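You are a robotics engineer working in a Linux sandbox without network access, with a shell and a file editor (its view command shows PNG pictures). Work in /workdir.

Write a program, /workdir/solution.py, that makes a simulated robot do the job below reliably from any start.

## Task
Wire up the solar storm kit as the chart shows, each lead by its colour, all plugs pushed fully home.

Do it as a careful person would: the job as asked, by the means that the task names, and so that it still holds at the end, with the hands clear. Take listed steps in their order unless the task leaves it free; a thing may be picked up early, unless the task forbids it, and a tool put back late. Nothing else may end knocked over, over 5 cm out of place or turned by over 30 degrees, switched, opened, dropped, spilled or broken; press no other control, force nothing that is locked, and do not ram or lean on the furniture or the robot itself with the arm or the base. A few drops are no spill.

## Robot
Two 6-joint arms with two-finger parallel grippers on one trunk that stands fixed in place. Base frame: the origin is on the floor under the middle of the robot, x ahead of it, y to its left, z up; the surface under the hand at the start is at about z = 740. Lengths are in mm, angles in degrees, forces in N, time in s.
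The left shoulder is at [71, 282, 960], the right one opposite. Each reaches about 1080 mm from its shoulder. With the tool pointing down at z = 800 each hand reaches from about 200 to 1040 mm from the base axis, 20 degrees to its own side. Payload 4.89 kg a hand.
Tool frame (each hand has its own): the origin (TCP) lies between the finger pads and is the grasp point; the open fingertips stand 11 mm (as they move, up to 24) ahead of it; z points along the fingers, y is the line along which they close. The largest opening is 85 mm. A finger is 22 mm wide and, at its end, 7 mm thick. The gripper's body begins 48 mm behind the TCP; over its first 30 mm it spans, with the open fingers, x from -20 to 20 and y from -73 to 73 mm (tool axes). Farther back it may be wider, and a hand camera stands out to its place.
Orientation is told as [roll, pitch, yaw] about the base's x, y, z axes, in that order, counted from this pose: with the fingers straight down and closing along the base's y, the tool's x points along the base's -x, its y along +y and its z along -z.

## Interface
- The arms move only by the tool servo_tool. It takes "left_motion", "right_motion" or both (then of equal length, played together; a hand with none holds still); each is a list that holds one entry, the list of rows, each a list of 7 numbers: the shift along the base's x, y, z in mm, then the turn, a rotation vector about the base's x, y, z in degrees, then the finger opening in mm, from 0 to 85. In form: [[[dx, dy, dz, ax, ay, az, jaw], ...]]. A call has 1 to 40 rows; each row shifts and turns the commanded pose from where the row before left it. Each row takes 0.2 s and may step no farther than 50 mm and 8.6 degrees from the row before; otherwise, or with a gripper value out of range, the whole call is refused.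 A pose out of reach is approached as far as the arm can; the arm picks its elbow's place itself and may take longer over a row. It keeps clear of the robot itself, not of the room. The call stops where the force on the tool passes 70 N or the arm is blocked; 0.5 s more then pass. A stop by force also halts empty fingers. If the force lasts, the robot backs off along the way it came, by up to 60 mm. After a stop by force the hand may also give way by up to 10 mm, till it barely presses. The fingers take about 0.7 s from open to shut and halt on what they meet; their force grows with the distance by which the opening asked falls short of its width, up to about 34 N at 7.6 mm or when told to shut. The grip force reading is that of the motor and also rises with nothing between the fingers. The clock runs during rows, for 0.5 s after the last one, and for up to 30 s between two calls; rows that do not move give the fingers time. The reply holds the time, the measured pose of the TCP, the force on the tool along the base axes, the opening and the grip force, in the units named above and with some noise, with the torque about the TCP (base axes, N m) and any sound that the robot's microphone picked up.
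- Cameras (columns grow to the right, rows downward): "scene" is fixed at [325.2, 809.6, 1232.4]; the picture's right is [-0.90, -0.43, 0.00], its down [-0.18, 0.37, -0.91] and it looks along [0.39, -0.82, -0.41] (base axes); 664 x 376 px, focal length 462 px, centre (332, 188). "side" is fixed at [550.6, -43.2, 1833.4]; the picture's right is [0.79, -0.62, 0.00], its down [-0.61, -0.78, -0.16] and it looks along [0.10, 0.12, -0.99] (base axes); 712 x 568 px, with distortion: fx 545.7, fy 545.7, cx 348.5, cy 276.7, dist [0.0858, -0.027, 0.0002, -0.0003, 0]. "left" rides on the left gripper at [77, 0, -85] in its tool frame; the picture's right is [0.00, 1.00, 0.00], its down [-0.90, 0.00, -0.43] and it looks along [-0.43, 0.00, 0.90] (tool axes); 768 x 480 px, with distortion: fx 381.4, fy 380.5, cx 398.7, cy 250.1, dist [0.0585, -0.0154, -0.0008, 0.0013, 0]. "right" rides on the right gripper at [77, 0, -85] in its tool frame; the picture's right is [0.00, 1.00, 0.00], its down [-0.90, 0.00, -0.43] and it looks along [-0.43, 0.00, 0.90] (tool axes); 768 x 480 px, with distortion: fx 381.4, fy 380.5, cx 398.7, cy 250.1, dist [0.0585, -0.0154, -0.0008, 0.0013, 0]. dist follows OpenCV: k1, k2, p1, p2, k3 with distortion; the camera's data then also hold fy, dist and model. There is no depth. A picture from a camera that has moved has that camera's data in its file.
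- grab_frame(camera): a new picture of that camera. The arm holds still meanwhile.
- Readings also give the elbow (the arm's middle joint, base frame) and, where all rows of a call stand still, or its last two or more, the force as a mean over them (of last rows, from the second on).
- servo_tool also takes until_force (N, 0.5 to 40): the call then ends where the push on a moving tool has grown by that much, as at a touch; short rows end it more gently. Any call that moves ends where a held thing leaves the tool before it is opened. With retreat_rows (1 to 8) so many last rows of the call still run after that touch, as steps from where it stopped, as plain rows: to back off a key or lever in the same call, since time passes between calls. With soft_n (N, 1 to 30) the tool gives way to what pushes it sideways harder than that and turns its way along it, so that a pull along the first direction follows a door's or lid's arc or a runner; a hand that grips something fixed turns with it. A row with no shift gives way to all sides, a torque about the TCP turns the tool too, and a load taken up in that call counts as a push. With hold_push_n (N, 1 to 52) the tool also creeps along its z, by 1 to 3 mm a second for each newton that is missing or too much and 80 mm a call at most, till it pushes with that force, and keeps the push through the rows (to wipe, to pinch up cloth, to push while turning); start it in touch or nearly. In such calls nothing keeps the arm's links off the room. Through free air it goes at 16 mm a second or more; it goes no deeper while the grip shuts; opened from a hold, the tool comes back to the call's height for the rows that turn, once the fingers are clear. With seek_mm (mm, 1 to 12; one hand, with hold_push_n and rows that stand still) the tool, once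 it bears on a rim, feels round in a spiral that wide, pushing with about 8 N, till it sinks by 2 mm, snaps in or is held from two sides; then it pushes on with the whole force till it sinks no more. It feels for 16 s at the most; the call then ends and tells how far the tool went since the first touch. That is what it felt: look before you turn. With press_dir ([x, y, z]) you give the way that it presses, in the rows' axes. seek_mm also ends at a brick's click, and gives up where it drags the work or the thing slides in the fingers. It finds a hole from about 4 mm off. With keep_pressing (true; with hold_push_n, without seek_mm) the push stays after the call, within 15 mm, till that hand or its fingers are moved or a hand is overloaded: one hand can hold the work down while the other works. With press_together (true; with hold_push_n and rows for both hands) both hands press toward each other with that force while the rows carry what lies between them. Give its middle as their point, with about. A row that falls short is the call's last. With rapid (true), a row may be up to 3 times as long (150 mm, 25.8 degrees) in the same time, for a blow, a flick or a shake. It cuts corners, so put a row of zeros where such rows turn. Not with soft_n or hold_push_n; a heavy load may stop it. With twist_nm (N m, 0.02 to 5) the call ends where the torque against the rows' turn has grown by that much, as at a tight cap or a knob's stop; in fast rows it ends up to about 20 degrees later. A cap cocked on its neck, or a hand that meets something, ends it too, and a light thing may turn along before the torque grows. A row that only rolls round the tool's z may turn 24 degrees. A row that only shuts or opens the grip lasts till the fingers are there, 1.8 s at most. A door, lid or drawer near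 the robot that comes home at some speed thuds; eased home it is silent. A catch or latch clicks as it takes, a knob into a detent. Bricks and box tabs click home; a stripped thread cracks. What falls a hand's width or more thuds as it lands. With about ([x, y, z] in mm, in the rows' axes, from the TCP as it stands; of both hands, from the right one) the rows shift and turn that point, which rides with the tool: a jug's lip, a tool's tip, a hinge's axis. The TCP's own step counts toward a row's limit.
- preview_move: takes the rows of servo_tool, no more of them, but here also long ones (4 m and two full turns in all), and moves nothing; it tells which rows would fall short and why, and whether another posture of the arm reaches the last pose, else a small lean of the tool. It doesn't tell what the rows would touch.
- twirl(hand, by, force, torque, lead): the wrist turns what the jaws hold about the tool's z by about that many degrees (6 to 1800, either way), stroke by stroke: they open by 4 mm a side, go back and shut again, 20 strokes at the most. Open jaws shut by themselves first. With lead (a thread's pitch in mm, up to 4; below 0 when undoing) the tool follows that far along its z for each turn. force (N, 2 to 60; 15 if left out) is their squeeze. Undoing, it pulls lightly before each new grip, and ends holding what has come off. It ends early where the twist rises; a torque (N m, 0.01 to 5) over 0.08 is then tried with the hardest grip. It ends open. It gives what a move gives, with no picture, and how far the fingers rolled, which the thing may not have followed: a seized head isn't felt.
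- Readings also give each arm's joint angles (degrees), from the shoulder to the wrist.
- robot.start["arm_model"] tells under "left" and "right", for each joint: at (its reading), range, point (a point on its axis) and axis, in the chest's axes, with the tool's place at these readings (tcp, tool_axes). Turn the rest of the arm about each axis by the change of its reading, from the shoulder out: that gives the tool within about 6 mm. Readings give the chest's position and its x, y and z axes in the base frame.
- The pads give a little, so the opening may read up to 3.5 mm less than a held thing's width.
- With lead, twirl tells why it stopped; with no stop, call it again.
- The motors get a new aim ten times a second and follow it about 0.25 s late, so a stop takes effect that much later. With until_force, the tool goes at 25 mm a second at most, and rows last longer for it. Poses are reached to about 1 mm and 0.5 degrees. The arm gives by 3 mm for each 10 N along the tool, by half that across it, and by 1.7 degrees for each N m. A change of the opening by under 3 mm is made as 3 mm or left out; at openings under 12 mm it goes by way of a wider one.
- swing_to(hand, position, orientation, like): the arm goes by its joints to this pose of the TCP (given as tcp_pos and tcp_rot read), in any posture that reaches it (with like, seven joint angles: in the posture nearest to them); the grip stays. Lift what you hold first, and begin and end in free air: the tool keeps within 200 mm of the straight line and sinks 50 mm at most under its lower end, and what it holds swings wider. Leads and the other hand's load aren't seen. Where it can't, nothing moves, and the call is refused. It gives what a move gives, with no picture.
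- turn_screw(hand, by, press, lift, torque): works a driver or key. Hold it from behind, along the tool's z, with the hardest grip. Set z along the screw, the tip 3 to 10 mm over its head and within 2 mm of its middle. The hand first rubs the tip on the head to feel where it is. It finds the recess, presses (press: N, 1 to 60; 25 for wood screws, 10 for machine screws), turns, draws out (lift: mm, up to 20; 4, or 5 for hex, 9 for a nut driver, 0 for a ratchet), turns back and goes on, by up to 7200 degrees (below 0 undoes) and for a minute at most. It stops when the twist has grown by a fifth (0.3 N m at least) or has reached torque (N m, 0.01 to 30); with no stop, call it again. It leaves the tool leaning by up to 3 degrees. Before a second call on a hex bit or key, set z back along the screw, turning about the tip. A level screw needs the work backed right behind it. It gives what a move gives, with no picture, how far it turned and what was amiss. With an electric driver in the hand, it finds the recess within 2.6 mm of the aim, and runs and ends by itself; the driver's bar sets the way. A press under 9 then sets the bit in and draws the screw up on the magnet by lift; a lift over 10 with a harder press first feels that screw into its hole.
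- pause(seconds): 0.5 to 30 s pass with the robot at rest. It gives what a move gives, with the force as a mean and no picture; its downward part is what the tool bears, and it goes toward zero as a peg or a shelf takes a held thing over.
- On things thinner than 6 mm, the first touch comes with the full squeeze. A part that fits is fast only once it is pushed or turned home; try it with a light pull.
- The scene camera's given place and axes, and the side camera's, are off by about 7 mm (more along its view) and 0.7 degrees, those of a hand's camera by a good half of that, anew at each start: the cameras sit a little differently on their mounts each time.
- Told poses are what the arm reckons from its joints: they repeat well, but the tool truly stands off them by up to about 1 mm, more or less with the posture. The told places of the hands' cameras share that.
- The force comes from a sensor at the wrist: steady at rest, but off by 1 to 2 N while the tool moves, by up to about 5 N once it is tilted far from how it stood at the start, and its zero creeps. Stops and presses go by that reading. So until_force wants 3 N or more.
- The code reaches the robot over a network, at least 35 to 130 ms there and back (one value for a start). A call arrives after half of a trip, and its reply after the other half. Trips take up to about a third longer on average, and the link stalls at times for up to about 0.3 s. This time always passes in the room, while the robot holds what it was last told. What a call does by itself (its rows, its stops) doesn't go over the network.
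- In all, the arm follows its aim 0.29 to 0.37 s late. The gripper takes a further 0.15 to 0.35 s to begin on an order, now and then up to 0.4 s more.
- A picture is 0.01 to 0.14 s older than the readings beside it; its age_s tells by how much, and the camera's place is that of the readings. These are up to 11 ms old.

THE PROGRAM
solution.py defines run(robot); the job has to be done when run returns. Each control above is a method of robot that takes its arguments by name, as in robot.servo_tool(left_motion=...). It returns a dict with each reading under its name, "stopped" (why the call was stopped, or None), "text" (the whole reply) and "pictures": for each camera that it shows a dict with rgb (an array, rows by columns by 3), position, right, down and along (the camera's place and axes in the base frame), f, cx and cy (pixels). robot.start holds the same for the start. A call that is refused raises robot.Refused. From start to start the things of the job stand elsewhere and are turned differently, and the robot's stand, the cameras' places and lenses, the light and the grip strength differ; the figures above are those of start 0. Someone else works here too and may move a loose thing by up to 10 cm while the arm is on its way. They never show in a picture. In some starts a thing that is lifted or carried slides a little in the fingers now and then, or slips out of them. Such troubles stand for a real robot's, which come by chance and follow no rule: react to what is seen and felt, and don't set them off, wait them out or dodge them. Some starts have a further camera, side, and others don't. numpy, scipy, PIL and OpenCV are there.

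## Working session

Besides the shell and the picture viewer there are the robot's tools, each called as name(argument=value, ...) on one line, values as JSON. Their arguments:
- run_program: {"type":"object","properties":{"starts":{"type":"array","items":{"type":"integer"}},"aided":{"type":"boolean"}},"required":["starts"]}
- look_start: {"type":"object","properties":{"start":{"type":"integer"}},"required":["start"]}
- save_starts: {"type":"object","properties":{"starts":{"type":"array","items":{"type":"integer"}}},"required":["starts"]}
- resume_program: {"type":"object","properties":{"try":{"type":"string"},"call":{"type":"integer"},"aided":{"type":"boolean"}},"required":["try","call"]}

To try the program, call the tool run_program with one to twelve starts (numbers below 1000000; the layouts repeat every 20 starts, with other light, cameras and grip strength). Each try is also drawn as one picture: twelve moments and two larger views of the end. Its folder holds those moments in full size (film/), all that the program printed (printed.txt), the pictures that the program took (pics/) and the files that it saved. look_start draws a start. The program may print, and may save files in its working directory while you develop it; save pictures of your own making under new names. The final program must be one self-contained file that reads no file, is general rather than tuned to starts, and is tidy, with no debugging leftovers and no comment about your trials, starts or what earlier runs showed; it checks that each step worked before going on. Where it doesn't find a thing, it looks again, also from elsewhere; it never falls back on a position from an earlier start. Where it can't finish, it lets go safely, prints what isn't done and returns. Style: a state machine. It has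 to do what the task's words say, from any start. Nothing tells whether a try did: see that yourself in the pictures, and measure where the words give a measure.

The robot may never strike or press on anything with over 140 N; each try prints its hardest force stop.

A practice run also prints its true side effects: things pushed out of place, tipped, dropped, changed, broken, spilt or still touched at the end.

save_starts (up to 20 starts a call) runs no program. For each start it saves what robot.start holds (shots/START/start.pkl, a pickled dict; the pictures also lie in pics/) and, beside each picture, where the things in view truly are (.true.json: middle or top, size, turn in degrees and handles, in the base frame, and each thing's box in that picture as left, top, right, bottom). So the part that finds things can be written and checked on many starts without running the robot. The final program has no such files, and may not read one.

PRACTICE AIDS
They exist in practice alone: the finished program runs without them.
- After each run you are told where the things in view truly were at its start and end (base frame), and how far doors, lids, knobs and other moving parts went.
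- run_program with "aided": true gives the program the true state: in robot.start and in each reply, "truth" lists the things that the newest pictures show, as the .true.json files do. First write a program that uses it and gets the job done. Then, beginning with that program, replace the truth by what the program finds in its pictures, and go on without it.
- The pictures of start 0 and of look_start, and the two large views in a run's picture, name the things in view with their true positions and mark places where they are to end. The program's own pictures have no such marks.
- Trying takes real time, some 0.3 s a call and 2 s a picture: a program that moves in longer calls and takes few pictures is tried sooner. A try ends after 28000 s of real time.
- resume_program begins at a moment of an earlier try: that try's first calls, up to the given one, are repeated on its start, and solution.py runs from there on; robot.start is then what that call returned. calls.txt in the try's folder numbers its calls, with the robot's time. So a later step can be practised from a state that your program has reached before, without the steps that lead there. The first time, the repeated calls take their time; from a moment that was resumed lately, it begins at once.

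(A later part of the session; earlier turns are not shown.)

View /workdir/runs/020_start242/film.png

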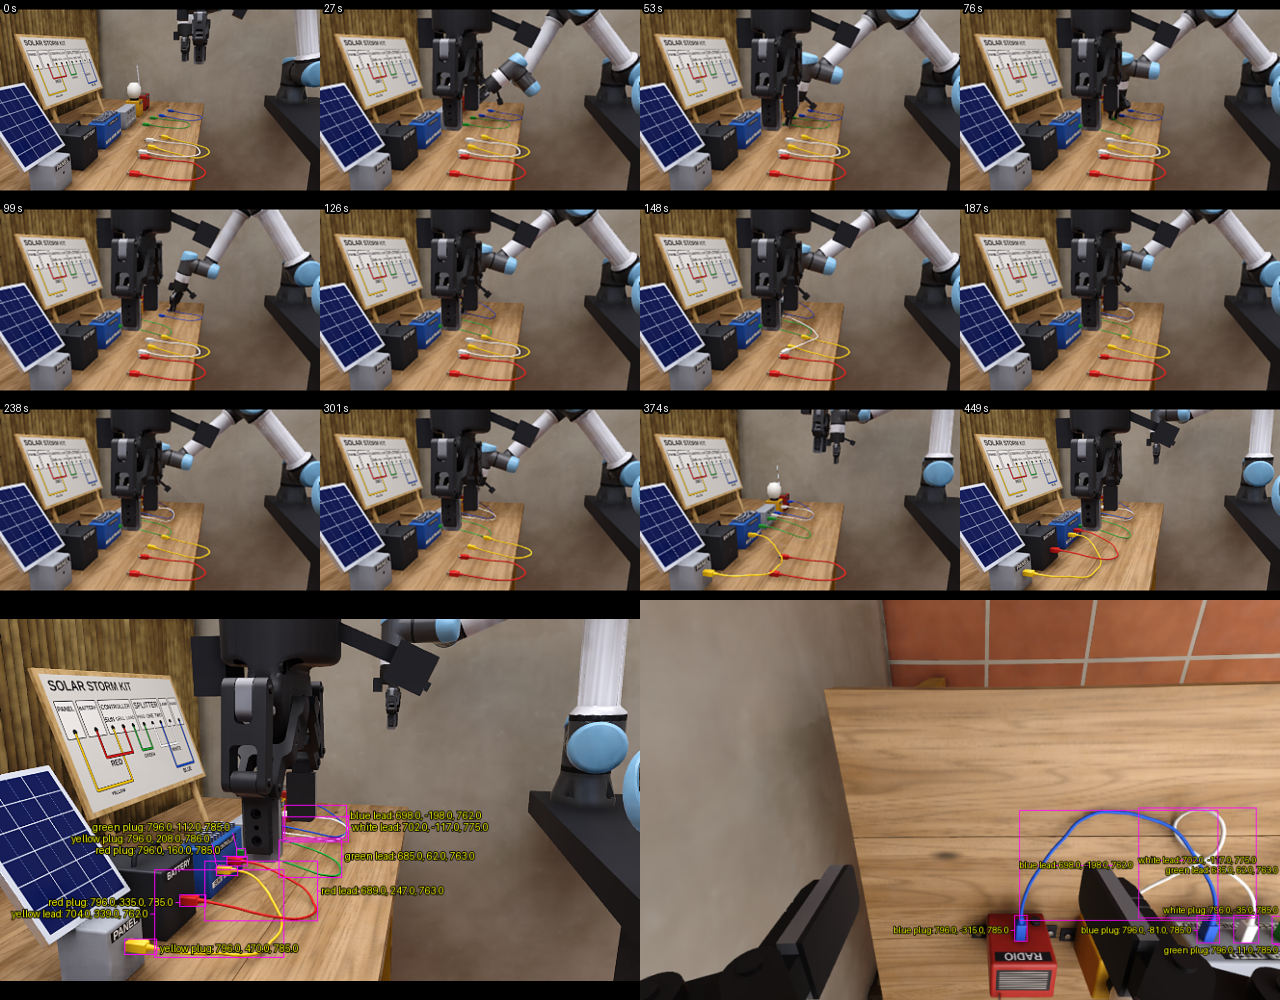

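run_program(starts=[250,251,252,253,254,255,256,257,258,259], aided=false)

```text
start 250: the program ran to its end; ended at 352 s after 214 calls; force stops 0; side effects: none; picture: runs/021_start250/film.png
truly, at the start (base frame, mm): red lead middle [463.0, 321.0, 743.0]; red plug middle [557.0, 403.0, 746.0], turned -74.0 degrees; red plug middle [587.0, 303.0, 746.0], turned -74.0 degrees; yellow lead middle [525.0, 101.0, 743.0]; yellow plug middle [649.0, 111.0, 746.0], turned -110.0 degrees; yellow plug middle [613.0, 13.0, 746.0], turned -110.0 degrees; white lead middle [465.0, 37.0, 744.0]; white plug middle [584.0, 78.0, 746.0], turned -96.0 degrees; white plug middle [573.0, -26.0, 746.0], turned -96.0 degrees; green lead middle [518.0, -143.0, 743.0]; green plug middle [642.0, -127.0, 746.0], turned -107.0 degrees; green plug middle [611.0, -226.0, 746.0], turned -107.0 degrees; blue lead middle [423.0, -250.0, 741.0]; blue plug middle [524.0, -178.0, 747.0], turned -78.0 degrees; blue plug middle [544.0, -280.0, 746.0], turned -80.0 degrees
truly, at the end (base frame, mm): red lead middle [590.0, 148.0, 762.0]; red plug middle [696.0, 235.0, 785.0], turned -90.0 degrees; red plug middle [696.0, 60.0, 785.0], turned -90.0 degrees; yellow lead middle [602.0, 239.0, 767.0]; yellow plug middle [696.0, 370.0, 785.0], turned -90.0 degrees; yellow plug middle [696.0, 108.0, 785.0], turned -90.0 degrees; white lead middle [600.0, -209.0, 777.0]; white plug middle [696.0, -290.0, 786.0], turned -90.0 degrees; white plug middle [696.0, -135.0, 785.0], turned -90.0 degrees; green lead middle [585.0, -37.0, 763.0]; green plug middle [696.0, 12.0, 785.0], turned -90.0 degrees; green plug middle [696.0, -89.0, 785.0], turned -90.0 degrees;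 blue lead middle [598.0, -297.0, 762.0]; blue plug middle [696.0, -181.0, 785.0], turned -90.0 degrees; blue plug middle [696.0, -415.0, 785.0], turned -90.0 degrees

start 251: the program ran to its end; ended at 370 s after 206 calls; force stops 0; side effects: none; picture: runs/021_start251/film.png
truly, at the start (base frame, mm): red lead middle [617.0, 402.0, 743.0]; red plug middle [737.0, 435.0, 746.0], turned -99.0 degrees; red plug middle [721.0, 333.0, 746.0], turned -99.0 degrees; yellow lead middle [551.0, 201.0, 743.0]; yellow plug middle [670.0, 240.0, 746.0], turned -96.0 degrees; yellow plug middle [657.0, 137.0, 747.0], turned -97.0 degrees; white lead middle [642.0, 102.0, 743.0]; white plug middle [729.0, 191.0, 746.0], turned -69.0 degrees; white plug middle [766.0, 94.0, 746.0], turned -69.0 degrees; green lead middle [614.0, -20.0, 743.0]; green plug middle [734.0, 15.0, 746.0], turned -98.0 degrees; green plug middle [720.0, -88.0, 746.0], turned -98.0 degrees; blue lead middle [548.0, -312.0, 742.0]; blue plug middle [625.0, -214.0, 746.0], turned -63.0 degrees; blue plug middle [673.0, -306.0, 746.0], turned -63.0 degrees
truly, at the end (base frame, mm): red lead middle [711.0, 201.0, 765.0]; red plug middle [796.0, 110.0, 785.0], turned -90.0 degrees; red plug middle [796.0, 285.0, 785.0], turned -91.0 degrees; yellow lead middle [703.0, 288.0, 763.0]; yellow plug middle [796.0, 420.0, 785.0], turned -90.0 degrees; yellow plug middle [796.0, 158.0, 785.0], turned -90.0 degrees; white lead middle [701.0, -163.0, 775.0]; white plug middle [795.0, -240.0, 785.0], turned -91.0 degrees; white plug middle [796.0, -85.0, 785.0], turned -90.0 degrees; green lead middle [685.0, 13.0, 762.0]; green plug middle [796.0, 62.0, 785.0], turned -90.0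 degrees; green plug middle [796.0, -39.0, 785.0], turned -91.0 degrees; blue lead middle [698.0, -247.0, 761.0]; blue plug middle [796.0, -131.0, 785.0], turned -90.0 degrees; blue plug middle [796.0, -365.0, 785.0], turned -90.0 degrees

start 252: the program ran to its end; ended at 354 s after 213 calls; force stops 0; side effects: none; picture: runs/021_start252/film.png
truly, at the start (base frame, mm): red lead middle [601.0, 374.0, 743.0]; red plug middle [685.0, 467.0, 746.0], turned -67.0 degrees; red plug middle [726.0, 371.0, 746.0], turned -67.0 degrees; yellow lead middle [520.0, 88.0, 744.0]; yellow plug middle [635.0, 141.0, 746.0], turned -88.0 degrees; yellow plug middle [632.0, 37.0, 746.0], turned -90.0 degrees; white lead middle [531.0, 125.0, 743.0]; white plug middle [635.0, 193.0, 746.0], turned -81.0 degrees; white plug middle [651.0, 90.0, 746.0], turned -82.0 degrees; green lead middle [485.0, -79.0, 742.0]; green plug middle [607.0, -53.0, 746.0], turned -103.0 degrees; green plug middle [585.0, -154.0, 746.0], turned -103.0 degrees; blue lead middle [545.0, -265.0, 743.0]; blue plug middle [661.0, -219.0, 746.0], turned -93.0 degrees; blue plug middle [656.0, -323.0, 746.0], turned -93.0 degrees
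truly, at the end (base frame, mm): red lead middle [653.0, 191.0, 777.0]; red plug middle [746.0, 110.0, 785.0], turned -90.0 degrees; red plug middle [746.0, 285.0, 785.0], turned -89.0 degrees; yellow lead middle [654.0, 289.0, 761.0]; yellow plug middle [746.0, 420.0, 785.0], turned -90.0 degrees; yellow plug middle [746.0, 158.0, 785.0], turned -90.0 degrees; white lead middle [652.0, -169.0, 773.0]; white plug middle [746.0, -240.0, 785.0], turned -90.0 degrees; white plug middle [746.0, -85.0, 785.0], turned -89.0 degrees; green lead middle [635.0, 12.0, 763.0]; green plug middle [746.0, 62.0, 785.0], turned -90.0 degrees; green plug middle [746.0, -39.0, 785.0], turned -90.0 degrees; blue lead middle [648.0, -248.0, 762.0]; blue plug middle [746.0, -131.0, 785.0], turned -89.0 degrees; blue plug middle [746.0, -365.0, 785.0], turned -90.0 degrees

start 253: the program ran to its end; ended at 361 s after 215 calls; force stops 0; side effects: none; picture: runs/021_start253/film.png
truly, at the start (base frame, mm): red lead middle [559.0, 190.0, 743.0]; red plug middle [683.0, 176.0, 746.0], turned -121.0 degrees; red plug middle [629.0, 87.0, 746.0], turned -121.0 degrees; yellow lead middle [613.0, 4.0, 744.0]; yellow plug middle [739.0, 3.0, 746.0], turned -114.0 degrees; yellow plug middle [693.0, -93.0, 746.0], turned -116.0 degrees; white lead middle [611.0, -86.0, 743.0]; white plug middle [732.0, -43.0, 746.0], turned -95.0 degrees; white plug middle [717.0, -146.0, 746.0], turned -95.0 degrees; green lead middle [515.0, -267.0, 741.0]; green plug middle [613.0, -191.0, 746.0], turned -77.0 degrees; green plug middle [637.0, -292.0, 746.0], turned -77.0 degrees; blue lead middle [558.0, -496.0, 743.0]; blue plug middle [626.0, -391.0, 746.0], turned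 -58.0 degrees; blue plug middle [682.0, -479.0, 746.0], turned -58.0 degrees
truly, at the end (base frame, mm): red lead middle [700.0, 46.0, 778.0]; red plug middle [796.0, -40.0, 785.0], turned -90.0 degrees; red plug middle [796.0, 135.0, 785.0], turned -90.0 degrees; yellow lead middle [704.0, 139.0, 761.0]; yellow plug middle [796.0, 270.0, 785.0], turned -90.0 degrees; yellow plug middle [796.0, 8.0, 785.0], turned -91.0 degrees; white lead middle [709.0, -310.0, 765.0]; white plug middle [796.0, -390.0, 785.0], turned -91.0 degrees; white plug middle [796.0, -235.0, 785.0], turned -89.0 degrees; green lead middle [685.0, -135.0, 763.0]; green plug middle [796.0, -88.0, 785.0], turned -91.0 degrees; green plug middle [795.0, -189.0, 785.0], turned -91.0 degrees; blue lead middle [698.0, -397.0, 763.0]; blue plug middle [796.0, -281.0, 785.0], turned -90.0 degrees; blue plug middle [796.0, -515.0, 785.0], turned -91.0 degrees

start 254: the program ran to its end; ended at 358 s after 208 calls; force stops 0; side effects: none; picture: runs/021_start254/film.png
truly, at the start (base frame, mm): red lead middle [618.0, 381.0, 743.0]; red plug middle [736.0, 423.0, 746.0], turned -95.0 degrees; red plug middle [727.0, 319.0, 746.0], turned -95.0 degrees; yellow lead middle [545.0, 156.0, 742.0]; yellow plug middle [670.0, 159.0, 746.0], turned -113.0 degrees; yellow plug middle [629.0, 63.0, 746.0], turned -113.0 degrees; white lead middle [577.0, 55.0, 744.0]; white plug middle [695.0, 96.0, 746.0], turned -95.0 degrees; white plug middle [685.0, -8.0, 746.0], turned -95.0 degrees; green lead middle [578.0, -121.0, 743.0]; green plug middle [700.0, -92.0, 746.0], turned -102.0 degrees; green plug middle [679.0, -194.0, 746.0], turned -102.0 degrees; blue lead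 middle [632.0, -274.0, 743.0]; blue plug middle [753.0, -242.0, 746.0], turned -100.0 degrees; blue plug middle [735.0, -345.0, 746.0], turned -100.0 degrees
truly, at the end (base frame, mm): red lead middle [707.0, 198.0, 768.0]; red plug middle [796.0, 110.0, 785.0], turned -91.0 degrees; red plug middle [796.0, 285.0, 785.0], turned -89.0 degrees; yellow lead middle [704.0, 289.0, 763.0]; yellow plug middle [796.0, 420.0, 786.0], turned -90.0 degrees; yellow plug middle [796.0, 158.0, 785.0], turned -90.0 degrees; white lead middle [688.0, -164.0, 762.0]; white plug middle [796.0, -85.0, 785.0], turned -90.0 degrees; white plug middle [796.0, -240.0, 785.0], turned -90.0 degrees; green lead middle [686.0, 8.0, 764.0]; green plug middle [796.0, 62.0, 786.0], turned -90.0 degrees; green plug middle [796.0, -39.0, 786.0], turned -90.0 degrees; blue lead middle [698.0, -248.0, 763.0]; blue plug middle [796.0, -131.0, 785.0], turned -90.0 degrees; blue plug middle [796.0, -365.0, 785.0], turned -91.0 degrees

start 255: the program ran to its end; ended at 548 s after 339 calls; force stops 0; side effects: solar yellow lead a on the floor; solar yellow lead b on the floor; picture: runs/021_start255/film.png
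truly, at the start (base frame, mm): red lead middle [576.0, 240.0, 741.0]; red plug middle [685.0, 301.0, 746.0], turned -86.0 degrees; red plug middle [693.0, 197.0, 746.0], turned -86.0 degrees; yellow lead middle [598.0, 12.0, 743.0]; yellow plug middle [698.0, 87.0, 747.0], turned -77.0 degrees; yellow plug middle [721.0, -15.0, 746.0], turned -78.0 degrees; white lead middle [710.0, 124.0, 743.0]; white plug middle [828.0, 164.0, 746.0], turned -96.0 degrees; white plug middle [818.0, 60.0, 746.0], turned -96.0 degrees; green lead middle [662.0, -135.0, 744.0]; green plug middle [779.0, -95.0, 746.0], turned -91.0 degrees; green plug middle [772.0, -191.0, 746.0], turned -96.0 degrees; blue lead middle [605.0, -237.0, 743.0]; blue plug middle [725.0, -263.0, 746.0], turned -128.0 degrees; blue plug middle [667.0, -346.0, 746.0], turned -127.0 degrees
truly, at the end (base frame, mm): red lead middle [739.0, 147.0, 763.0]; red plug middle [846.0, 235.0, 785.0], turned -90.0 degrees; red plug middle [846.0, 60.0, 785.0], turned -90.0 degrees; yellow lead middle [556.0, -132.0, 3.0]; yellow plug middle [507.0, -254.0, 6.0], turned 122.0 degrees; yellow plug middle [406.0, -91.0, 6.0], turned 89.0 degrees; white lead middle [750.0, -209.0, 776.0]; white plug middle [846.0, -290.0, 785.0], turned -90.0 degrees; white plug middle [846.0, -135.0, 785.0], turned -90.0 degrees; green lead middle [735.0, -39.0, 763.0]; green plug middle [846.0, 12.0, 785.0], turned -90.0 degrees; green plug middle [846.0, -89.0, 785.0], turned -90.0 degrees; blue lead middle [748.0, -298.0, 762.0]; blue plug middle [846.0, -181.0, 785.0], turned -90.0 degrees; blue plug middle [846.0, -415.0, 785.0], turned -90.0 degrees
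Not done: the yellow lead is not plugged in at both ends.

start 256: the program ran to its end; ended at 345 s after 203 calls; force stops 0; side effects: none; picture: runs/021_start256/film.png
truly, at the start (base frame, mm): red lead middle [647.0, 490.0, 743.0]; red plug middle [762.0, 539.0, 746.0], turned -92.0 degrees; red plug middle [759.0, 435.0, 746.0], turned -92.0 degrees; yellow lead middle [587.0, 111.0, 743.0]; yellow plug middle [684.0, 191.0, 746.0], turned -75.0 degrees; yellow plug middle [710.0, 90.0, 746.0], turned -75.0 degrees; white lead middle [609.0, 68.0, 748.0]; white plug middle [714.0, 133.0, 746.0], turned -84.0 degrees; white plug middle [724.0, 29.0, 747.0], turned -84.0 degrees; green lead middle [579.0, -84.0, 743.0]; green plug middle [658.0, 13.0, 746.0], turned -64.0 degrees; green plug middle [704.0, -80.0, 746.0], turned -64.0 degrees; blue lead middle [651.0, -258.0, 743.0]; blue plug middle [759.0, -197.0, 746.0], turned -85.0 degrees; blue plug middle [768.0, -301.0, 746.0], turned -85.0 degrees
truly, at the end (base frame, mm): red lead middle [711.0, 250.0, 765.0]; red plug middle [796.0, 160.0, 785.0], turned -91.0 degrees; red plug middle [796.0, 335.0, 785.0], turned -89.0 degrees; yellow lead middle [703.0, 339.0, 764.0]; yellow plug middle [796.0, 470.0, 785.0], turned -90.0 degrees; yellow plug middle [796.0, 208.0, 785.0], turned -90.0 degrees; white lead middle [705.0, -117.0, 777.0]; white plug middle [796.0, -190.0, 785.0], turned -90.0 degrees; white plug middle [796.0, -35.0, 785.0], turned -90.0 degrees; green lead middle [685.0, 65.0, 763.0]; green plug middle [796.0, 112.0, 785.0], turned -91.0 degrees; green plug middle [796.0, 11.0, 785.0], turned -90.0 degrees; blue lead middle [698.0, -197.0, 762.0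]; blue plug middle [796.0, -81.0, 785.0], turned -90.0 degrees; blue plug middle [796.0, -315.0, 785.0], turned -90.0 degrees

start 257: the program ran to its end; ended at 338 s after 197 calls; force stops 0; side effects: none; picture: runs/021_start257/film.png
truly, at the start (base frame, mm): red lead middle [546.0, 248.0, 742.0]; red plug middle [651.0, 315.0, 746.0], turned -82.0 degrees; red plug middle [666.0, 212.0, 746.0], turned -82.0 degrees; yellow lead middle [580.0, 78.0, 744.0]; yellow plug middle [679.0, 153.0, 747.0], turned -79.0 degrees; yellow plug middle [702.0, 51.0, 746.0], turned -78.0 degrees; white lead middle [586.0, 82.0, 744.0]; white plug middle [708.0, 109.0, 746.0], turned -104.0 degrees; white plug middle [685.0, 6.0, 747.0], turned -101.0 degrees; green lead middle [564.0, -138.0, 743.0]; green plug middle [689.0, -131.0, 746.0], turned -112.0 degrees; green plug middle [651.0, -228.0, 746.0], turned -112.0 degrees; blue lead middle [626.0, -350.0, 743.0]; blue plug middle [749.0, -329.0, 746.0], turned -105.0 degrees; blue plug middle [722.0, -430.0, 746.0], turned -105.0 degrees
truly, at the end (base frame, mm): red lead middle [690.0, 98.0, 762.0]; red plug middle [796.0, 185.0, 785.0], turned -90.0 degrees; red plug middle [796.0, 11.0, 785.0], turned -91.0 degrees; yellow lead middle [701.0, 189.0, 767.0]; yellow plug middle [795.0, 321.0, 785.0], turned -90.0 degrees; yellow plug middle [796.0, 58.0, 785.0], turned -90.0 degrees; white lead middle [700.0, -260.0, 777.0]; white plug middle [796.0, -340.0, 786.0], turned -90.0 degrees; white plug middle [796.0, -185.0, 785.0], turned -90.0 degrees; green lead middle [685.0, -86.0, 763.0]; green plug middle [796.0, -38.0, 785.0], turned -90.0 degrees; green plug middle [796.0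, -139.0, 785.0], turned -90.0 degrees; blue lead middle [698.0, -347.0, 762.0]; blue plug middle [796.0, -231.0, 785.0], turned -90.0 degrees; blue plug middle [796.0, -465.0, 785.0], turned -90.0 degrees

start 258: the program ran to its end; ended at 372 s after 223 calls; force stops 0; side effects: none; picture: runs/021_start258/film.png
truly, at the start (base frame, mm): red lead middle [538.0, 257.0, 743.0]; red plug middle [606.0, 362.0, 746.0], turned -58.0 degrees; red plug middle [663.0, 274.0, 746.0], turned -57.0 degrees; yellow lead middle [500.0, 198.0, 744.0]; yellow plug middle [625.0, 188.0, 747.0], turned -118.0 degrees; yellow plug middle [574.0, 98.0, 746.0], turned -118.0 degrees; white lead middle [517.0, -42.0, 743.0]; white plug middle [611.0, 41.0, 746.0], turned -73.0 degrees; white plug middle [641.0, -59.0, 746.0], turned -73.0 degrees; green lead middle [498.0, -192.0, 743.0]; green plug middle [602.0, -123.0, 746.0], turned -81.0 degrees; green plug middle [618.0, -226.0, 746.0], turned -81.0 degrees; blue lead middle [484.0, -347.0, 743.0]; blue plug middle [603.0, -310.0, 746.0], turned -97.0 degrees; blue plug middle [590.0, -413.0, 746.0], turned -97.0 degrees
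truly, at the end (base frame, mm): red lead middle [590.0, 149.0, 763.0]; red plug middle [696.0, 235.0, 785.0], turned -90.0 degrees; red plug middle [696.0, 60.0, 785.0], turned -90.0 degrees; yellow lead middle [604.0, 239.0, 761.0]; yellow plug middle [696.0, 370.0, 785.0], turned -90.0 degrees; yellow plug middle [696.0, 108.0, 785.0], turned -90.0 degrees; white lead middle [588.0, -212.0, 762.0]; white plug middle [696.0, -135.0, 785.0], turned -90.0 degrees; white plug middle [696.0, -290.0, 785.0], turned -90.0 degrees; green lead middle [585.0, -37.0, 763.0]; green plug middle [696.0, 12.0, 785.0], turned -90.0 degrees; green plug middle [696.0, -89.0, 785.0], turned -90.0 degrees; blue lead middle [597.0, -296.0, 765.0]; blue plug middle [696.0, -181.0, 785.0], turned -91.0 degrees; blue plug middle [696.0, -415.0, 785.0], turned -91.0 degrees

start 259: the program ran to its end; ended at 332 s after 201 calls; force stops 0; side effects: none; picture: runs/021_start259/film.png
truly, at the start (base frame, mm): red lead middle [500.0, 288.0, 743.0]; red plug middle [603.0, 359.0, 746.0], turned -80.0 degrees; red plug middle [621.0, 257.0, 746.0], turned -80.0 degrees; yellow lead middle [499.0, 124.0, 743.0]; yellow plug middle [603.0, 193.0, 746.0], turned -81.0 degrees; yellow plug middle [619.0, 90.0, 746.0], turned -81.0 degrees; white lead middle [556.0, -30.0, 743.0]; white plug middle [666.0, 29.0, 746.0], turned -86.0 degrees; white plug middle [673.0, -75.0, 746.0], turned -86.0 degrees; green lead middle [469.0, -161.0, 743.0]; green plug middle [594.0, -157.0, 746.0], turned -113.0 degrees; green plug middle [554.0, -253.0, 747.0], turned -113.0 degrees; blue lead middle [522.0, -285.0, 743.0]; blue plug middle [630.0, -222.0, 746.0], turned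 -84.0 degrees; blue plug middle [641.0, -325.0, 746.0], turned -84.0 degrees
truly, at the end (base frame, mm): red lead middle [590.0, 97.0, 762.0]; red plug middle [696.0, 185.0, 785.0], turned -90.0 degrees; red plug middle [696.0, 10.0, 785.0], turned -90.0 degrees; yellow lead middle [602.0, 189.0, 767.0]; yellow plug middle [696.0, 320.0, 785.0], turned -89.0 degrees; yellow plug middle [696.0, 58.0, 785.0], turned -90.0 degrees; white lead middle [602.0, -267.0, 774.0]; white plug middle [696.0, -340.0, 785.0], turned -90.0 degrees; white plug middle [695.0, -185.0, 785.0], turned -89.0 degrees; green lead middle [600.0, -98.0, 766.0]; green plug middle [696.0, -139.0, 785.0], turned -90.0 degrees; green plug middle [696.0, -38.0, 785.0], turned -90.0 degrees; blue lead middle [598.0, -348.0, 762.0]; blue plug middle [696.0, -231.0, 785.0], turned -89.0 degrees; blue plug middle [696.0, -465.0, 785.0], turned -89.0 degrees
```

View /workdir/runs/021_start255/film.png

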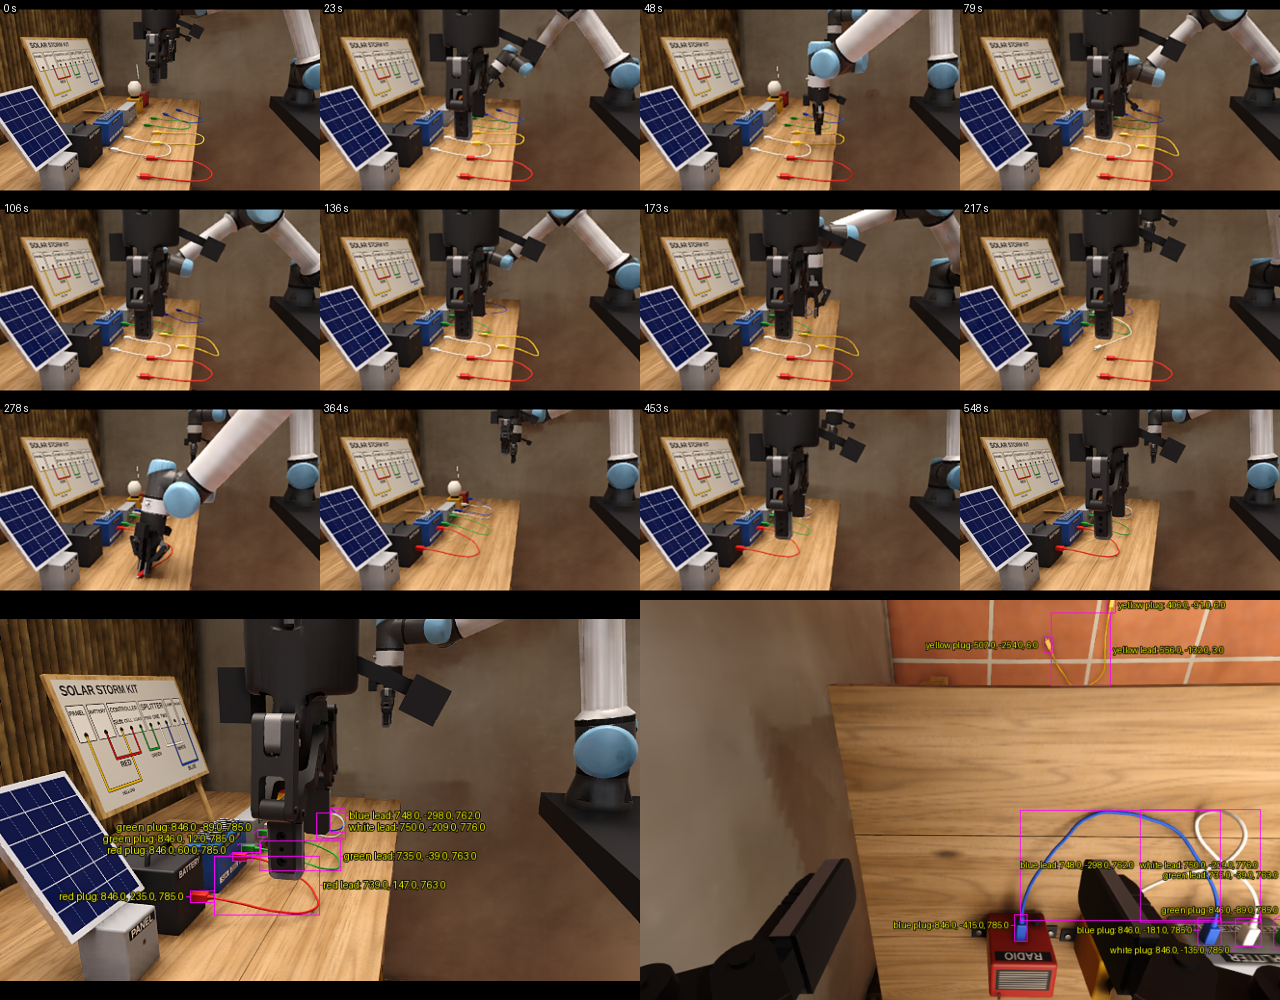

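```bash
cd /workdir && cmp solution.py final.py && echo same; cat runs/021_start255/printed.txt; ls runs/021_start255/film; ls runs/021_start255/pics | wc -l; ls src; cat build.sh; wc -l src/* dbg.py; ls
```

```text
same
Not done: the yellow lead is not plugged in at both ends.
00_0s.png
01_23s.png
02_48s.png
03_79s.png
04_106s.png
05_136s.png
06_173s.png
07_217s.png
08_278s.png
09_364s.png
10_453s.png
11_548s.png
232
10_head.py
20_view.py
30_row.py
35_chart.py
40_colour.py
42_leads.py
45_plan.py
50_arm.py
60_job.py
cd /workdir; cat src/*.py > final.py; cat final.py dbg.py > solution.py
   90 src/10_head.py
   53 src/20_view.py
   99 src/30_row.py
   53 src/35_chart.py
   35 src/40_colour.py
  292 src/42_leads.py
  314 src/45_plan.py
   95 src/50_arm.py
  398 src/60_job.py
   66 dbg.py
 1495 total
base.py
base12.pkl
build.sh
c1.pkl
c1.py
c2.py
c3.py
cam.py
col0.py
dbg.py
dbg2.py
exp1.py
exp2.py
exp3.py
final.py
final_012.py
final_013.py
final_015.py
fuzz.py
ik.py
layouts.pkl
layouts.py
lg.py
lib.py
mkresume.py
mock.py
mont.py
n.sh
ok.py
pics
plans.py
plot1.py
q.py
runs
shots
show.py
show2.py
showc.py
solution.py
src
src_011
src_012
src_013
src_015
src_019
start0
stat1.py
stat2.py
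t1.py
t10.py
t11.py
t12.py
t13.py
t14.py
t2.py
t3.py
t4.py
t5.py
t6.py
t7.py
t8.py
t9.py
top.py
tr.py
v
z.py
```

```bash
cd /workdir && cat src/10_head.py src/20_view.py src/45_plan.py
```

```text
"""Wires up the solar storm kit as its chart shows.

The hand cameras find the row of devices, measure the ten sockets and read the
chart. Then, lead by lead: draw it out if it lies under or against something, take
a plug by its sides, push it into its socket till it snaps, let go and look whether
it sits against the device. At the end all ten plugs are looked at once more.
Lengths are in mm, angles in degrees, forces in N; places are in the base frame.
"""
import itertools
import re
from collections import Counter
from dataclasses import dataclass
from enum import Enum, auto

import cv2
import numpy as np
from scipy import ndimage
from scipy.optimize import least_squares
from scipy.spatial.transform import Rotation

COLOURS = ("red", "yellow", "white", "green", "blue")
TABLE_Z = 740.0
TABLE_DEPTH = 298.0  # from the devices' faces to the near edge
UP = np.array([0.0, 0.0, 1.0])
FINGERS_DOWN = np.diag([-1.0, 1.0, -1.0])

# The kit: its sockets from left to right, and about how far left of CELL each lies.
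SOCKETS = ("PANEL", "BATTERY", "SUN", "CELL", "LOAD", "FEED", "ONE", "TWO", "LAMP", "RADIO")
SOCKET_SPACING = np.array([310.0, 175.0, 48.0, 0.0, -48.0, -149.0, -195.0, -241.0, -350.0, -475.0])
SOCKET_HEIGHT = 45.0
TABLE_ENDS = (-675.0, 555.0)  # left of CELL
PLUG_HALF = np.array([14.0, 6.5, 6.5])  # half of a plug's body: along the pin, across, up
PLUG_TAIL = 26.0  # from the body's middle to where the cable begins
PLUG_Z = TABLE_Z + PLUG_HALF[2]
PIN_LENGTH = 10.0
CABLE_Z = TABLE_Z + 3.5
CABLE_LENGTH = 375  # from tail to tail


def unit(v):
    return np.asarray(v, float) / np.linalg.norm(v)


def turn(roll=0.0, pitch=0.0, yaw=0.0):
    return Rotation.from_euler("xyz", [roll, pitch, yaw], degrees=True).as_matrix()


def tool_axes(roll=0.0, pitch=0.0, yaw=0.0):
    return turn(roll, pitch, yaw) @ FINGERS_DOWN


def wrap(angle):
    return (angle + 180.0) % 360.0 - 180.0


def ramp(value, low, high):
    """0 at low and before it, 1 at high and beyond it."""
    return np.clip((value - low) / (high - low), 0, 1)


def flat(points):
    """Places as seen from above, as complex numbers x + iy."""
    return points[..., 0] + 1j * points[..., 1]


def lying(places, height=CABLE_Z):
    """The points at a height over places x + iy."""
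    return np.stack([np.real(places), np.imag(places), np.full(np.shape(places), height)], -1)


def unit_way(way):
    return way / abs(way)


def heading(way):
    return np.angle(way, deg=True)


def facing(yaw):
    return np.exp(1j * np.radians(yaw))


def ahead(yaw):
    return turn(yaw=yaw)[:, 0]


def gap(a, b):
    """The distance as seen from above."""
    return np.linalg.norm((np.asarray(a) - b)[..., :2], axis=-1)


# ---------------------------------------------------------------- cameras

class View:
    """One picture with its camera's place. `mount` corrects how the camera sits on the hand."""

    def __init__(self, picture, mount=None):
        self.rgb = np.ascontiguousarray(picture["rgb"][..., :3], np.float32)
        self.told_pos = np.array(picture["position"], float)
        u, _, vt = np.linalg.svd(np.array([picture[k] for k in ("right", "down", "along")], float))
        self.told_axes = u @ vt
        self.focal = np.array([picture["f"], picture.get("fy", picture["f"])], float)
        self.centre = np.array([picture["cx"], picture["cy"]], float)
        self.dist = np.array(picture.get("dist", np.zeros(5)), float)
        self.set_mount(np.zeros(6) if mount is None else mount)

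    def set_mount(self, mount):
        self.pos = self.told_pos + mount[:3] @ self.told_axes
        self.axes = Rotation.from_rotvec(mount[3:], degrees=True).as_matrix() @ self.told_axes

    def project(self, points):
        """Pixels of points; those far outside the view get a place well off the picture."""
        q = (np.asarray(points, float) - self.pos) @ self.axes.T
        depth = np.maximum(q[..., 2], 1e-3)
        x, y = np.clip(q[..., 0] / depth, -1.5, 1.5), np.clip(q[..., 1] / depth, -1.0, 1.0)
        k1, k2, p1, p2, k3 = self.dist
        r2 = x * x + y * y
        radial = 1 + r2 * (k1 + r2 * (k2 + r2 * k3))
        bent = np.stack([x * radial + 2 * p1 * x * y + p2 * (r2 + 2 * x * x),
                         y * radial + 2 * p2 * x * y + p1 * (r2 + 2 * y * y)], -1)
        return bent * self.focal + self.centre

    def rays(self, pixels):
        matrix = np.array([[self.focal[0], 0, self.centre[0]], [0, self.focal[1], self.centre[1]], [0, 0, 1]])
        ideal = cv2.undistortPoints(np.asarray(pixels, float).reshape(-1, 1, 2), matrix, self.dist)[:, 0]
        rays = np.c_[ideal, np.ones(len(ideal))] @ self.axes
        return rays / np.linalg.norm(rays, axis=1, keepdims=True)

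    def on_plane(self, pixels, point, normal):
        rays = self.rays(pixels)
        return self.pos + rays * (np.dot(point - self.pos, normal) / (rays @ normal))[:, None]

    def sample(self, image, points, outside=0.0):
        """Values of a picture-sized image where a 2-D grid of points falls."""
        uv = self.project(points).astype(np.float32)
        return cv2.remap(image, uv[..., 0], uv[..., 1], cv2.INTER_LINEAR, borderValue=(outside,) * 4)


def grid(origin, down, across, rows, columns):
    """Points origin + r * down + c * across for all r in rows and c in columns."""
    return (np.asarray(origin, float) + np.multiply.outer(rows, np.asarray(down, float))[:, None]
            + np.multiply.outer(columns, np.asarray(across, float))[None])



# ---------------------------------------------------------------- what to do with a lead

GRIP_PITCH = -18.0
GRIP = np.array([-12.0, 0.0, 21.7])  # the TCP from the middle of a held plug, in the plug's axes
CABLE_GRIP_Z = TABLE_Z + 24.9
MAX_YAW = 130.0
TAUT = 328.0  # from this distance on, one plug drags the other
GRIPPER = np.array([[x * a, y * b, z] for x, y, z in ((11, 20, 24), (20, 73, -48), (40, 73, -78)) for a in (-1, 1)
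                    for b in (-1, 1)] + [[110, -55, -80], [110, 55, -80]], float)  # its corners, in tool axes
SHOULDERS = {"left": 60 + 420j, "right": 60 - 420j}  # the axes that the arms swing about
WRIST_REACH = 878.0


def plug_wrist(places, yaws):
    """The wrist's place when the hand holds a plug."""
    return places - 87 * facing(yaws)


def spare_reach(side, one, other):
    """How much farther an arm could reach than to both of these places of its wrist."""
    return WRIST_REACH - np.maximum(abs(one - SHOULDERS[side]), abs(other - SHOULDERS[side]))


def best_reach(one, other):
    return np.maximum(spare_reach("left", one, other), spare_reach("right", one, other))


@dataclass
class Slide:
    """A pull on a cable: the grip's place and yaw at the start and at the end, and its height on the way."""
    start: np.ndarray
    start_yaw: float
    end: np.ndarray
    end_yaw: float
    lift: float

    def wrists(self):
        return flat(self.start), flat(self.end)


@dataclass
class Transfer:
    """A plug's way from where it is to a socket, or to a spot on the table."""
    plug: Plug
    goal: Plug
    lift: float = 85.0

    def wrists(self):
        return tuple(plug_wrist(flat(plug.pos), plug.yaw) for plug in (self.plug, self.goal))


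def laid_before(plug):
    """Where a plug is laid that was pulled out of its socket."""
    return Plug(lying(flat(plug.pos) - 120, PLUG_Z), 0.0)


def loop_height(depth):
    """How high a plugged lead's loop hangs over the table, this far before the devices."""
    return np.clip(SOCKET_HEIGHT - 0.3 * (depth - 40), 10, SOCKET_HEIGHT)


def would_cover(sockets, lead):
    """Whether a loop between two sockets would come down on a lead."""
    span, offsets = gap(*sockets), flat(sockets.mean(0)) - lead.outline()
    return bool(((offsets.real / (250 - 0.4 * span)) ** 2 + (offsets.imag / (span / 2 + 18)) ** 4 < 1).any())


def trail(nodes, slack, grip, ends):
    """Where a lead's nodes come to lie as the one with the index grip is drawn to each of the ends."""
    reach = np.maximum(abs(nodes - nodes[grip]), np.minimum(slack, TAUT - 10))
    places = np.tile(nodes, (len(ends), 1))
    for share in np.linspace(0, 1, 13)[1:]:
        hand = nodes[grip] + share * (ends[:, None] - nodes[grip])
        places = hand + (places - hand) * np.minimum(1, reach / (abs(places - hand) + 1e-6))
    return places


def spread(nodes, runs, grip, places):
    """Corrects the trailed places of a loose lead: the stiff cable keeps its plugs apart as it swings round."""
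    before, after = nodes[[0, -1]], places[:, [0, -1]]
    swing = np.angle((after.mean(1) - places[:, grip]) / (before.mean() - nodes[grip]))
    lack = 0.9 * (before[0] - before[1]) * np.exp(0.8j * swing) - (after[:, 0] - after[:, 1])
    return places + np.outer(lack * ramp(abs(after - before).mean(1), 5, 60), (runs[grip] - runs) / np.ptp(runs))


def fan(lengths):
    """Steps of these lengths, all round."""
    return np.outer(lengths, facing(np.arange(0, 360, 10))).ravel()


class Planner:
    """Weighs plugging one end of a lead against first pulling its cable or setting a plug down elsewhere.

    Places are complex numbers x + iy; a shape is a row of them, the lead's nodes from plug to plug. The left
    plug goes to the left socket, unless the ends are crossed. A cost of 1 is about the trouble of one more move.
    `leeway` is by how much the fingers may crowd other leads.
    """

    PLUG_HAND = flat(GRIPPER @ tool_axes(pitch=GRIP_PITCH).T + GRIP)
    CABLE_HAND = flat(GRIPPER @ tool_axes().T)

    def __init__(self, sight, leads, colour, wiring, seated, refused, leeway):
        self.sight, self.lead, self.refused, self.leeway = sight, leads[colour], np.array(refused, complex), leeway
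        self.homes = [home(sight.sockets, socket) for socket in wiring[colour]]
        self.seats = np.array([flat(plug.pos) for plug in self.homes])
        self.loose = np.array([plug.socket is None for plug in self.lead.plugs])
        self.yaws = np.array([plug.yaw for plug in self.lead.plugs])
        steps = np.linspace(0, len(self.lead.path) - 1, len(self.lead.path) // 20 + 2).astype(int)
        self.nodes = np.r_[flat(self.lead.plugs[0].pos), self.lead.path[steps], flat(self.lead.plugs[1].pos)]
        self.runs = np.r_[-PLUG_TAIL, steps, steps[-1] + PLUG_TAIL]
        self.from_end = abs(self.runs - self.runs[[0, -1], None])
        others = {other: pair for other, pair in wiring.items() if other != colour}
        free = {other: self.lying_mask(other) for other, pair in others.items() if not seated.issuperset(pair)}
        hanging = {other: self.hanging_mask(other, seated.intersection(pair))
                   for other, pair in others.items() if not seated.isdisjoint(pair)}
        upper = self.lead.under()
        self.to_lying, self.to_hanging = self.distances(free.values()), self.distances(hanging.values())
        self.to_upper = self.distances(masks[other] for masks in (free, hanging) for other in upper & masks.keys())
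        self.linking = max((self.link_cost(sight.sockets[list(wiring[other]), 1]) for other in upper), default=0)
        self.clasped = [leads[other] for other in upper & free.keys() if colour in leads[other].under()]
        self.dragging = 1.5 * bool(upper & free.keys()) + 1.5 * bool(self.clasped)
        self.crossing = 0.2 + 2 * ramp(abs(self.seats[0] - self.seats[1]), 170, 260)

    def link_cost(self, sockets_y):
        """The cost of ending up looped through another lead: little if their sockets are neighbours."""
        apart = max(sockets_y.min() - self.seats.imag.max(), self.seats.imag.min() - sockets_y.max())
        return 0.3 + self.loose.all() + 4 * ramp(apart, 40, 240)

    def lying_mask(self, colour):
        """Another lead's cells, without the glints on this lead's plugs."""
        sight = self.sight
        spines = [sight.behind(plug.at(a) + 3 * UP) for plug in self.lead.plugs for a in np.linspace(-PLUG_TAIL, 20, 8)]
        mask = (sight.maps[colour] > 0.5) & ~sight.overhang
        mask[mask] = abs(flat(sight.points[mask])[:, None] - spines).min(1) > 10
        return mask

    def hanging_mask(self, colour, sockets):
        """The cells beneath a plugged lead."""
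        sight = self.sight
        points = sight.points + (TABLE_Z + loop_height(sight.depth) - CABLE_Z)[..., None] * UP
        mask = (sight.view.sample(sight.scores[colour], points) > 0.5) & (sight.depth > 55)
        for socket in sockets:
            mask |= (sight.depth <= 55) & (abs(points[..., 1] - sight.sockets[socket, 1]) < 6)
        return mask & ~sight.overhang

    def distances(self, masks):
        """A function that tells how far places are from the masks' cells; specks don't count."""
        taken = np.zeros(self.sight.depth.shape, bool)
        for mask in masks:
            labels, _ = ndimage.label(mask, np.ones((3, 3)))
            taken |= mask & (np.bincount(labels.ravel())[labels] > 10)
        field = np.minimum(cv2.distanceTransform((~taken).astype(np.uint8), cv2.DIST_L2, 5), 200) * self.sight.CELL
        return lambda places: self.sight.read(field, places) + self.leeway

    def room(self, places, yaws, hand):
        """How far a hand at these places and yaws keeps from the devices, the wall and its wrist's stop."""
        corners = places[..., None] + facing(yaws)[..., None] * hand
        wall = self.sight.sockets[3, 1] + TABLE_ENDS[0]
        return np.minimum.reduce([self.sight.face_x - 3 - corners.real.max(-1), corners.imag.min(-1) - wall,
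                                  MAX_YAW - abs(yaws)])

    def margin(self, places, yaws):
        """How much room other things leave to spare for gripping plugs that lie so."""
        way = facing(yaws)
        return np.minimum.reduce([self.to_lying(places - 4 * way) - 19, self.to_hanging(places - 10 * way) - 28,
                                  self.room(places, wrap(yaws), self.PLUG_HAND),
                                  places.real - (self.sight.face_x - TABLE_DEPTH + 16)])

    def own_margin(self, shapes, end):
        """How much room the rest of the lead leaves to spare for gripping one end's plug."""
        plug, other, cable = shapes[:, -end], shapes[:, end - 1], shapes[:, self.from_end[end] > 70]
        return np.minimum(abs(plug - other) - 42, abs(cable - plug[:, None]).min(1, initial=99) - 23)

    def refusals(self, places):
        return (abs(places[..., None] - self.refused) < 16).sum(-1)

    def gripping_costs(self, shapes, yaws, end, doubt):
        """For each shape: the cost of taking one end's plug, if its place is known to within doubt."""
        margin = np.minimum(self.margin(shapes[:, -end], yaws), self.own_margin(shapes, end))
        return 3 * ramp(margin, doubt, 0) + self.refusals(shapes[:, -end]) + 0.3 * ramp(abs(wrap(yaws)), 50, MAX_YAW)

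    def can_grip(self, end):
        return self.loose[end] and self.lead.plugs[end].match > 0 and self.margin(self.nodes[-end], self.yaws[end]) > 0

    def plugging_costs(self, shapes, yaws, doubt):
        """For each shape and its plugs' yaws: the cost of bringing either end to either seat next."""
        costs = np.full((len(shapes), 2, 2), np.inf)
        for end in np.flatnonzero(self.loose):
            gripping = self.gripping_costs(shapes, yaws[:, end], end, doubt)
            for seat in range(2) if self.loose.all() else [end]:
                spare = best_reach(plug_wrist(shapes[:, -end], yaws[:, end]), plug_wrist(self.seats[seat], 0))
                costs[:, end, seat] = gripping + 3 * ramp(spare, doubt, 0) + np.maximum(-spare, 0) / 100
                if self.loose.all():
                    after = self.aftermath(end, self.seats[seat], shapes[:, end - 1], yaws[:, 1 - end], doubt)
                    costs[:, end, seat] += after + self.crossing * (seat != end)
        return costs

    def aftermath(self, end, seat, places, yaws, doubt):
        """The cost of how the other plug, now at places and yaws, will lie once this end is in a seat."""
        away = places - seat
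        way, dragged, stretch = unit_way(away), np.maximum(abs(away) - TAUT, 0), ramp(abs(away), 190, TAUT)
        left_at = places - dragged * way
        margin = self.margin(left_at, yaws + 0.75 * stretch * wrap(heading(away) - yaws))
        tail = left_at[:, None] - way[:, None] * np.arange(30, 110, 15)
        aside = away.imag * (1 if end else -1)
        return (ramp(margin, doubt + 13 * stretch + 0.2 * dragged, 0) + dragged / 300 + abs(away) / 3000
                + ramp(aside, 70, 40) + 2 * self.crossing * ramp(aside, 30, 0)
                + 0.5 * stretch * ramp(self.to_hanging(tail).min(1), 16, 8))

    def pluggings(self):
        """The cost and the transfer for each way to plug an end as the lead lies."""
        costs = self.plugging_costs(self.nodes[None], self.yaws[None], 2.0)[0]
        for end, seat in np.argwhere(np.isfinite(costs)):
            move = Transfer(self.lead.plugs[end], self.homes[seat])
            if self.can_grip(end) and best_reach(*move.wrists()) > 0:
                yield costs[end, seat] + (not self.lead.whole()) + self.linking + self.dragging, move

    def slides(self):
        """The cost and the best pull for each node where the cable can be gripped.

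        Not in a twisted loop once an end is plugged: the loop would draw tight round the finger inside it.
        """
        twists = np.triu(crossings(self.nodes, self.nodes), 2) * (not self.loose.all())
        for k in range(2, len(self.nodes) - 2):
            place = self.nodes[k]
            beside = abs(self.nodes - place)[abs(self.runs - self.runs[k]) > 50].min(initial=99)
            shows = self.sight.read(self.sight.maps[self.lead.colour], place) > 0.4
            on_table = 25 < self.sight.face_x - place.real < TABLE_DEPTH - 14
            clear = beside > 28 and self.to_lying(place) > 21 and self.to_hanging(place) > 28
            slack = (self.from_end[~self.loose, k] > 210).all() and not twists[:k, k:].any()
            if shows and on_table and clear and slack:
                yield self.best_slide(k)

    def best_slide(self, k):
        face_x, start, before = self.sight.face_x, self.nodes[k], self.nodes[[0, -1]]
        pulls = fan(np.arange(35, 300, 20))
        ends = start + pulls
        shapes = trail(self.nodes, (0.8 if self.loose.all() else 0.86) * abs(self.runs - self.runs[k]), k, ends)
        if self.loose.all():
            shapes = spread(self.nodes, self.runs, k, shapes)
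        plugs = shapes[:, [0, -1]]
        moved, depth = abs(plugs - before), face_x - plugs.real
        turned = ramp(moved, 5, 60) * heading((plugs - ends[:, None]) / (before - start))
        twist = np.clip(turned[:, self.loose].mean(1), -55, 55)
        start_yaw = wrap(2 * heading(self.nodes[k + 1] - self.nodes[k - 1]) + twist) / 2 - twist / 2
        shares = np.linspace(0, 1, 25)
        wake = before[:, None] + (plugs - before)[..., None] * shares[6:]
        askew = abs(heading(pulls / (start - before[self.loose].mean())))
        on_table = (depth < 252 - 0.1 * abs(pulls)[:, None]) | (depth < face_x - before.real + 1)
        allowed = ((moved[:, self.loose].max(1) > 25) & (moved[:, ~self.loose] < 1).all(1) & (askew < 85)
                   & on_table.all(1) & (depth.mean(1) < 230) & (ends.real > 280) & (ends.real < face_x - 70)
                   & (ends.imag < self.sight.sockets[3, 1] + TABLE_ENDS[1] - 60) & (best_reach(start, ends) > 0)
                   & (self.to_hanging(start + np.outer(pulls, shares)).min(1) > 26)
                   & (self.room(np.full_like(ends, start), start_yaw, self.CABLE_HAND) > 0)
                   & (self.room(ends, start_yaw + twist, self.CABLE_HAND) > 0))
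        to_loops = np.where(abs(shapes - self.nodes) > 10, self.to_hanging(shapes), 99)
        covered = np.maximum((self.linking + self.dragging) * ramp(self.to_upper(shapes).min(1), 28, 6),
                             ramp(to_loops.min(1), 28, 6))
        snags = (self.to_lying(wake).min(2) < 13) & (moved > 20)
        # Where nothing lies over the lead, a plug near the grip can be lifted over what would catch it.
        stays_low = np.ones(2) if self.lead.underpasses else ramp(self.from_end[:, k], 70, 170)
        costs = (self.plugging_costs(shapes, self.yaws + turned, 14.0).min((1, 2))
                 + covered + self.dragging + snags @ (0.1 + 0.6 * stays_low) + self.refusals(start)
                 + abs(pulls) / 1000 + 0.5 * ramp(abs(pulls), 160, 300) + 0.3 * ramp(askew, 40, 85)
                 + 0.6 * ramp(abs(self.runs[k] - self.runs.mean()), 30, 200) * self.loose.all())
        costs[~allowed] = np.inf
        best = costs.argmin()
        lift = 60.0 if snags[best].any() and not self.lead.underpasses else 14.0
        return costs[best], Slide(lying(start), start_yaw[best], lying(ends[best]), start_yaw[best] + twist[best], lift)

    def walks(self):
        """The cost and the best transfer to another spot for each plug that can be gripped."""
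        return [self.best_walk(end) for end in range(2) if self.can_grip(end)]

    def best_walk(self, end):
        start, run = self.nodes[-end], self.from_end[end]
        steps = fan(np.arange(30, 330, 12))
        spots, depth = start + steps, self.sight.face_x - (start + steps).real
        shapes = trail(self.nodes, 0.86 * run, -end, spots)
        clear_run = min([run.max()] + [run[abs(self.nodes - place).argmin()] for _, place, _ in self.lead.underpasses])
        lift = 30.0 if self.lead.underpasses else 85.0
        neck = abs(run - min(90, clear_run)).argmin()
        yaws = np.tile(self.yaws, (len(spots), 1))
        yaws[:, end] += 0.8 * heading((spots - shapes[:, neck]) / (start - self.nodes[neck] + 1e-6))
        margin = np.minimum(self.margin(spots, yaws[:, end]), self.own_margin(shapes, end))
        track, bend = start + np.outer(steps, np.linspace(0, 1, 25)), self.nodes[len(run) // 2]
        opening = heading((start - bend) / (self.nodes[end - 1] - bend))
        allowed = ((clear_run > 40) & (abs(shapes - self.nodes)[:, run >= clear_run].max(1) < 8) & (margin > 3)
                   & (abs(spots - shapes[:, neck]) > 0.85 * abs(start - self.nodes[neck]))
                   & ((opening + heading((spots - bend) / (start - bend))) * opening > 0)  # not across its own cable
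                   & (depth > 50) & (depth < 240) & (spots.imag < self.sight.sockets[3, 1] + TABLE_ENDS[1] - 60)
                   & (best_reach(plug_wrist(start, self.yaws[end]), plug_wrist(spots, yaws[:, end])) > 0)
                   & ((self.to_hanging(track).min(1) > 26) | (lift > SOCKET_HEIGHT)))
        costs = self.plugging_costs(shapes, yaws, 8.0).min((1, 2)) + self.linking + self.dragging
        for partner in self.clasped:  # a clasp is undone once this lead lies only under its partner, not over it too
            undone = crossings(shapes, partner.outline()).sum((1, 2)) == self.lead.passes_under(partner.colour)
            costs[undone] = (ramp(margin, 22, 3) + abs(steps) / 300)[undone]
        costs += 0.15 + abs(steps) / 1000 + self.gripping_costs(self.nodes[None], self.yaws[[end]], end, 2.0)
        costs[~allowed] = np.inf
        best = costs.argmin()
        goal = Plug(lying(spots[best], PLUG_Z), wrap(yaws[best, end]))
        return costs[best], Transfer(self.lead.plugs[end], goal, lift)

    def unpluggings(self):
        """The last resort when the second plug can't be got at: the first is pulled out again."""
        return [(4.5, Transfer(plug, laid_before(plug))) for plug in self.lead.plugs if plug.socket is not None]

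    def best_move(self, detour):
        """The least cost and its move; any move that plugs nothing costs `detour` more."""
        detours = *self.slides(), *self.walks(), *self.unpluggings()
        moves = [*self.pluggings(), *((cost + detour, move) for cost, move in detours)]
        return min(moves, key=lambda move: move[0], default=(np.inf, None))
```

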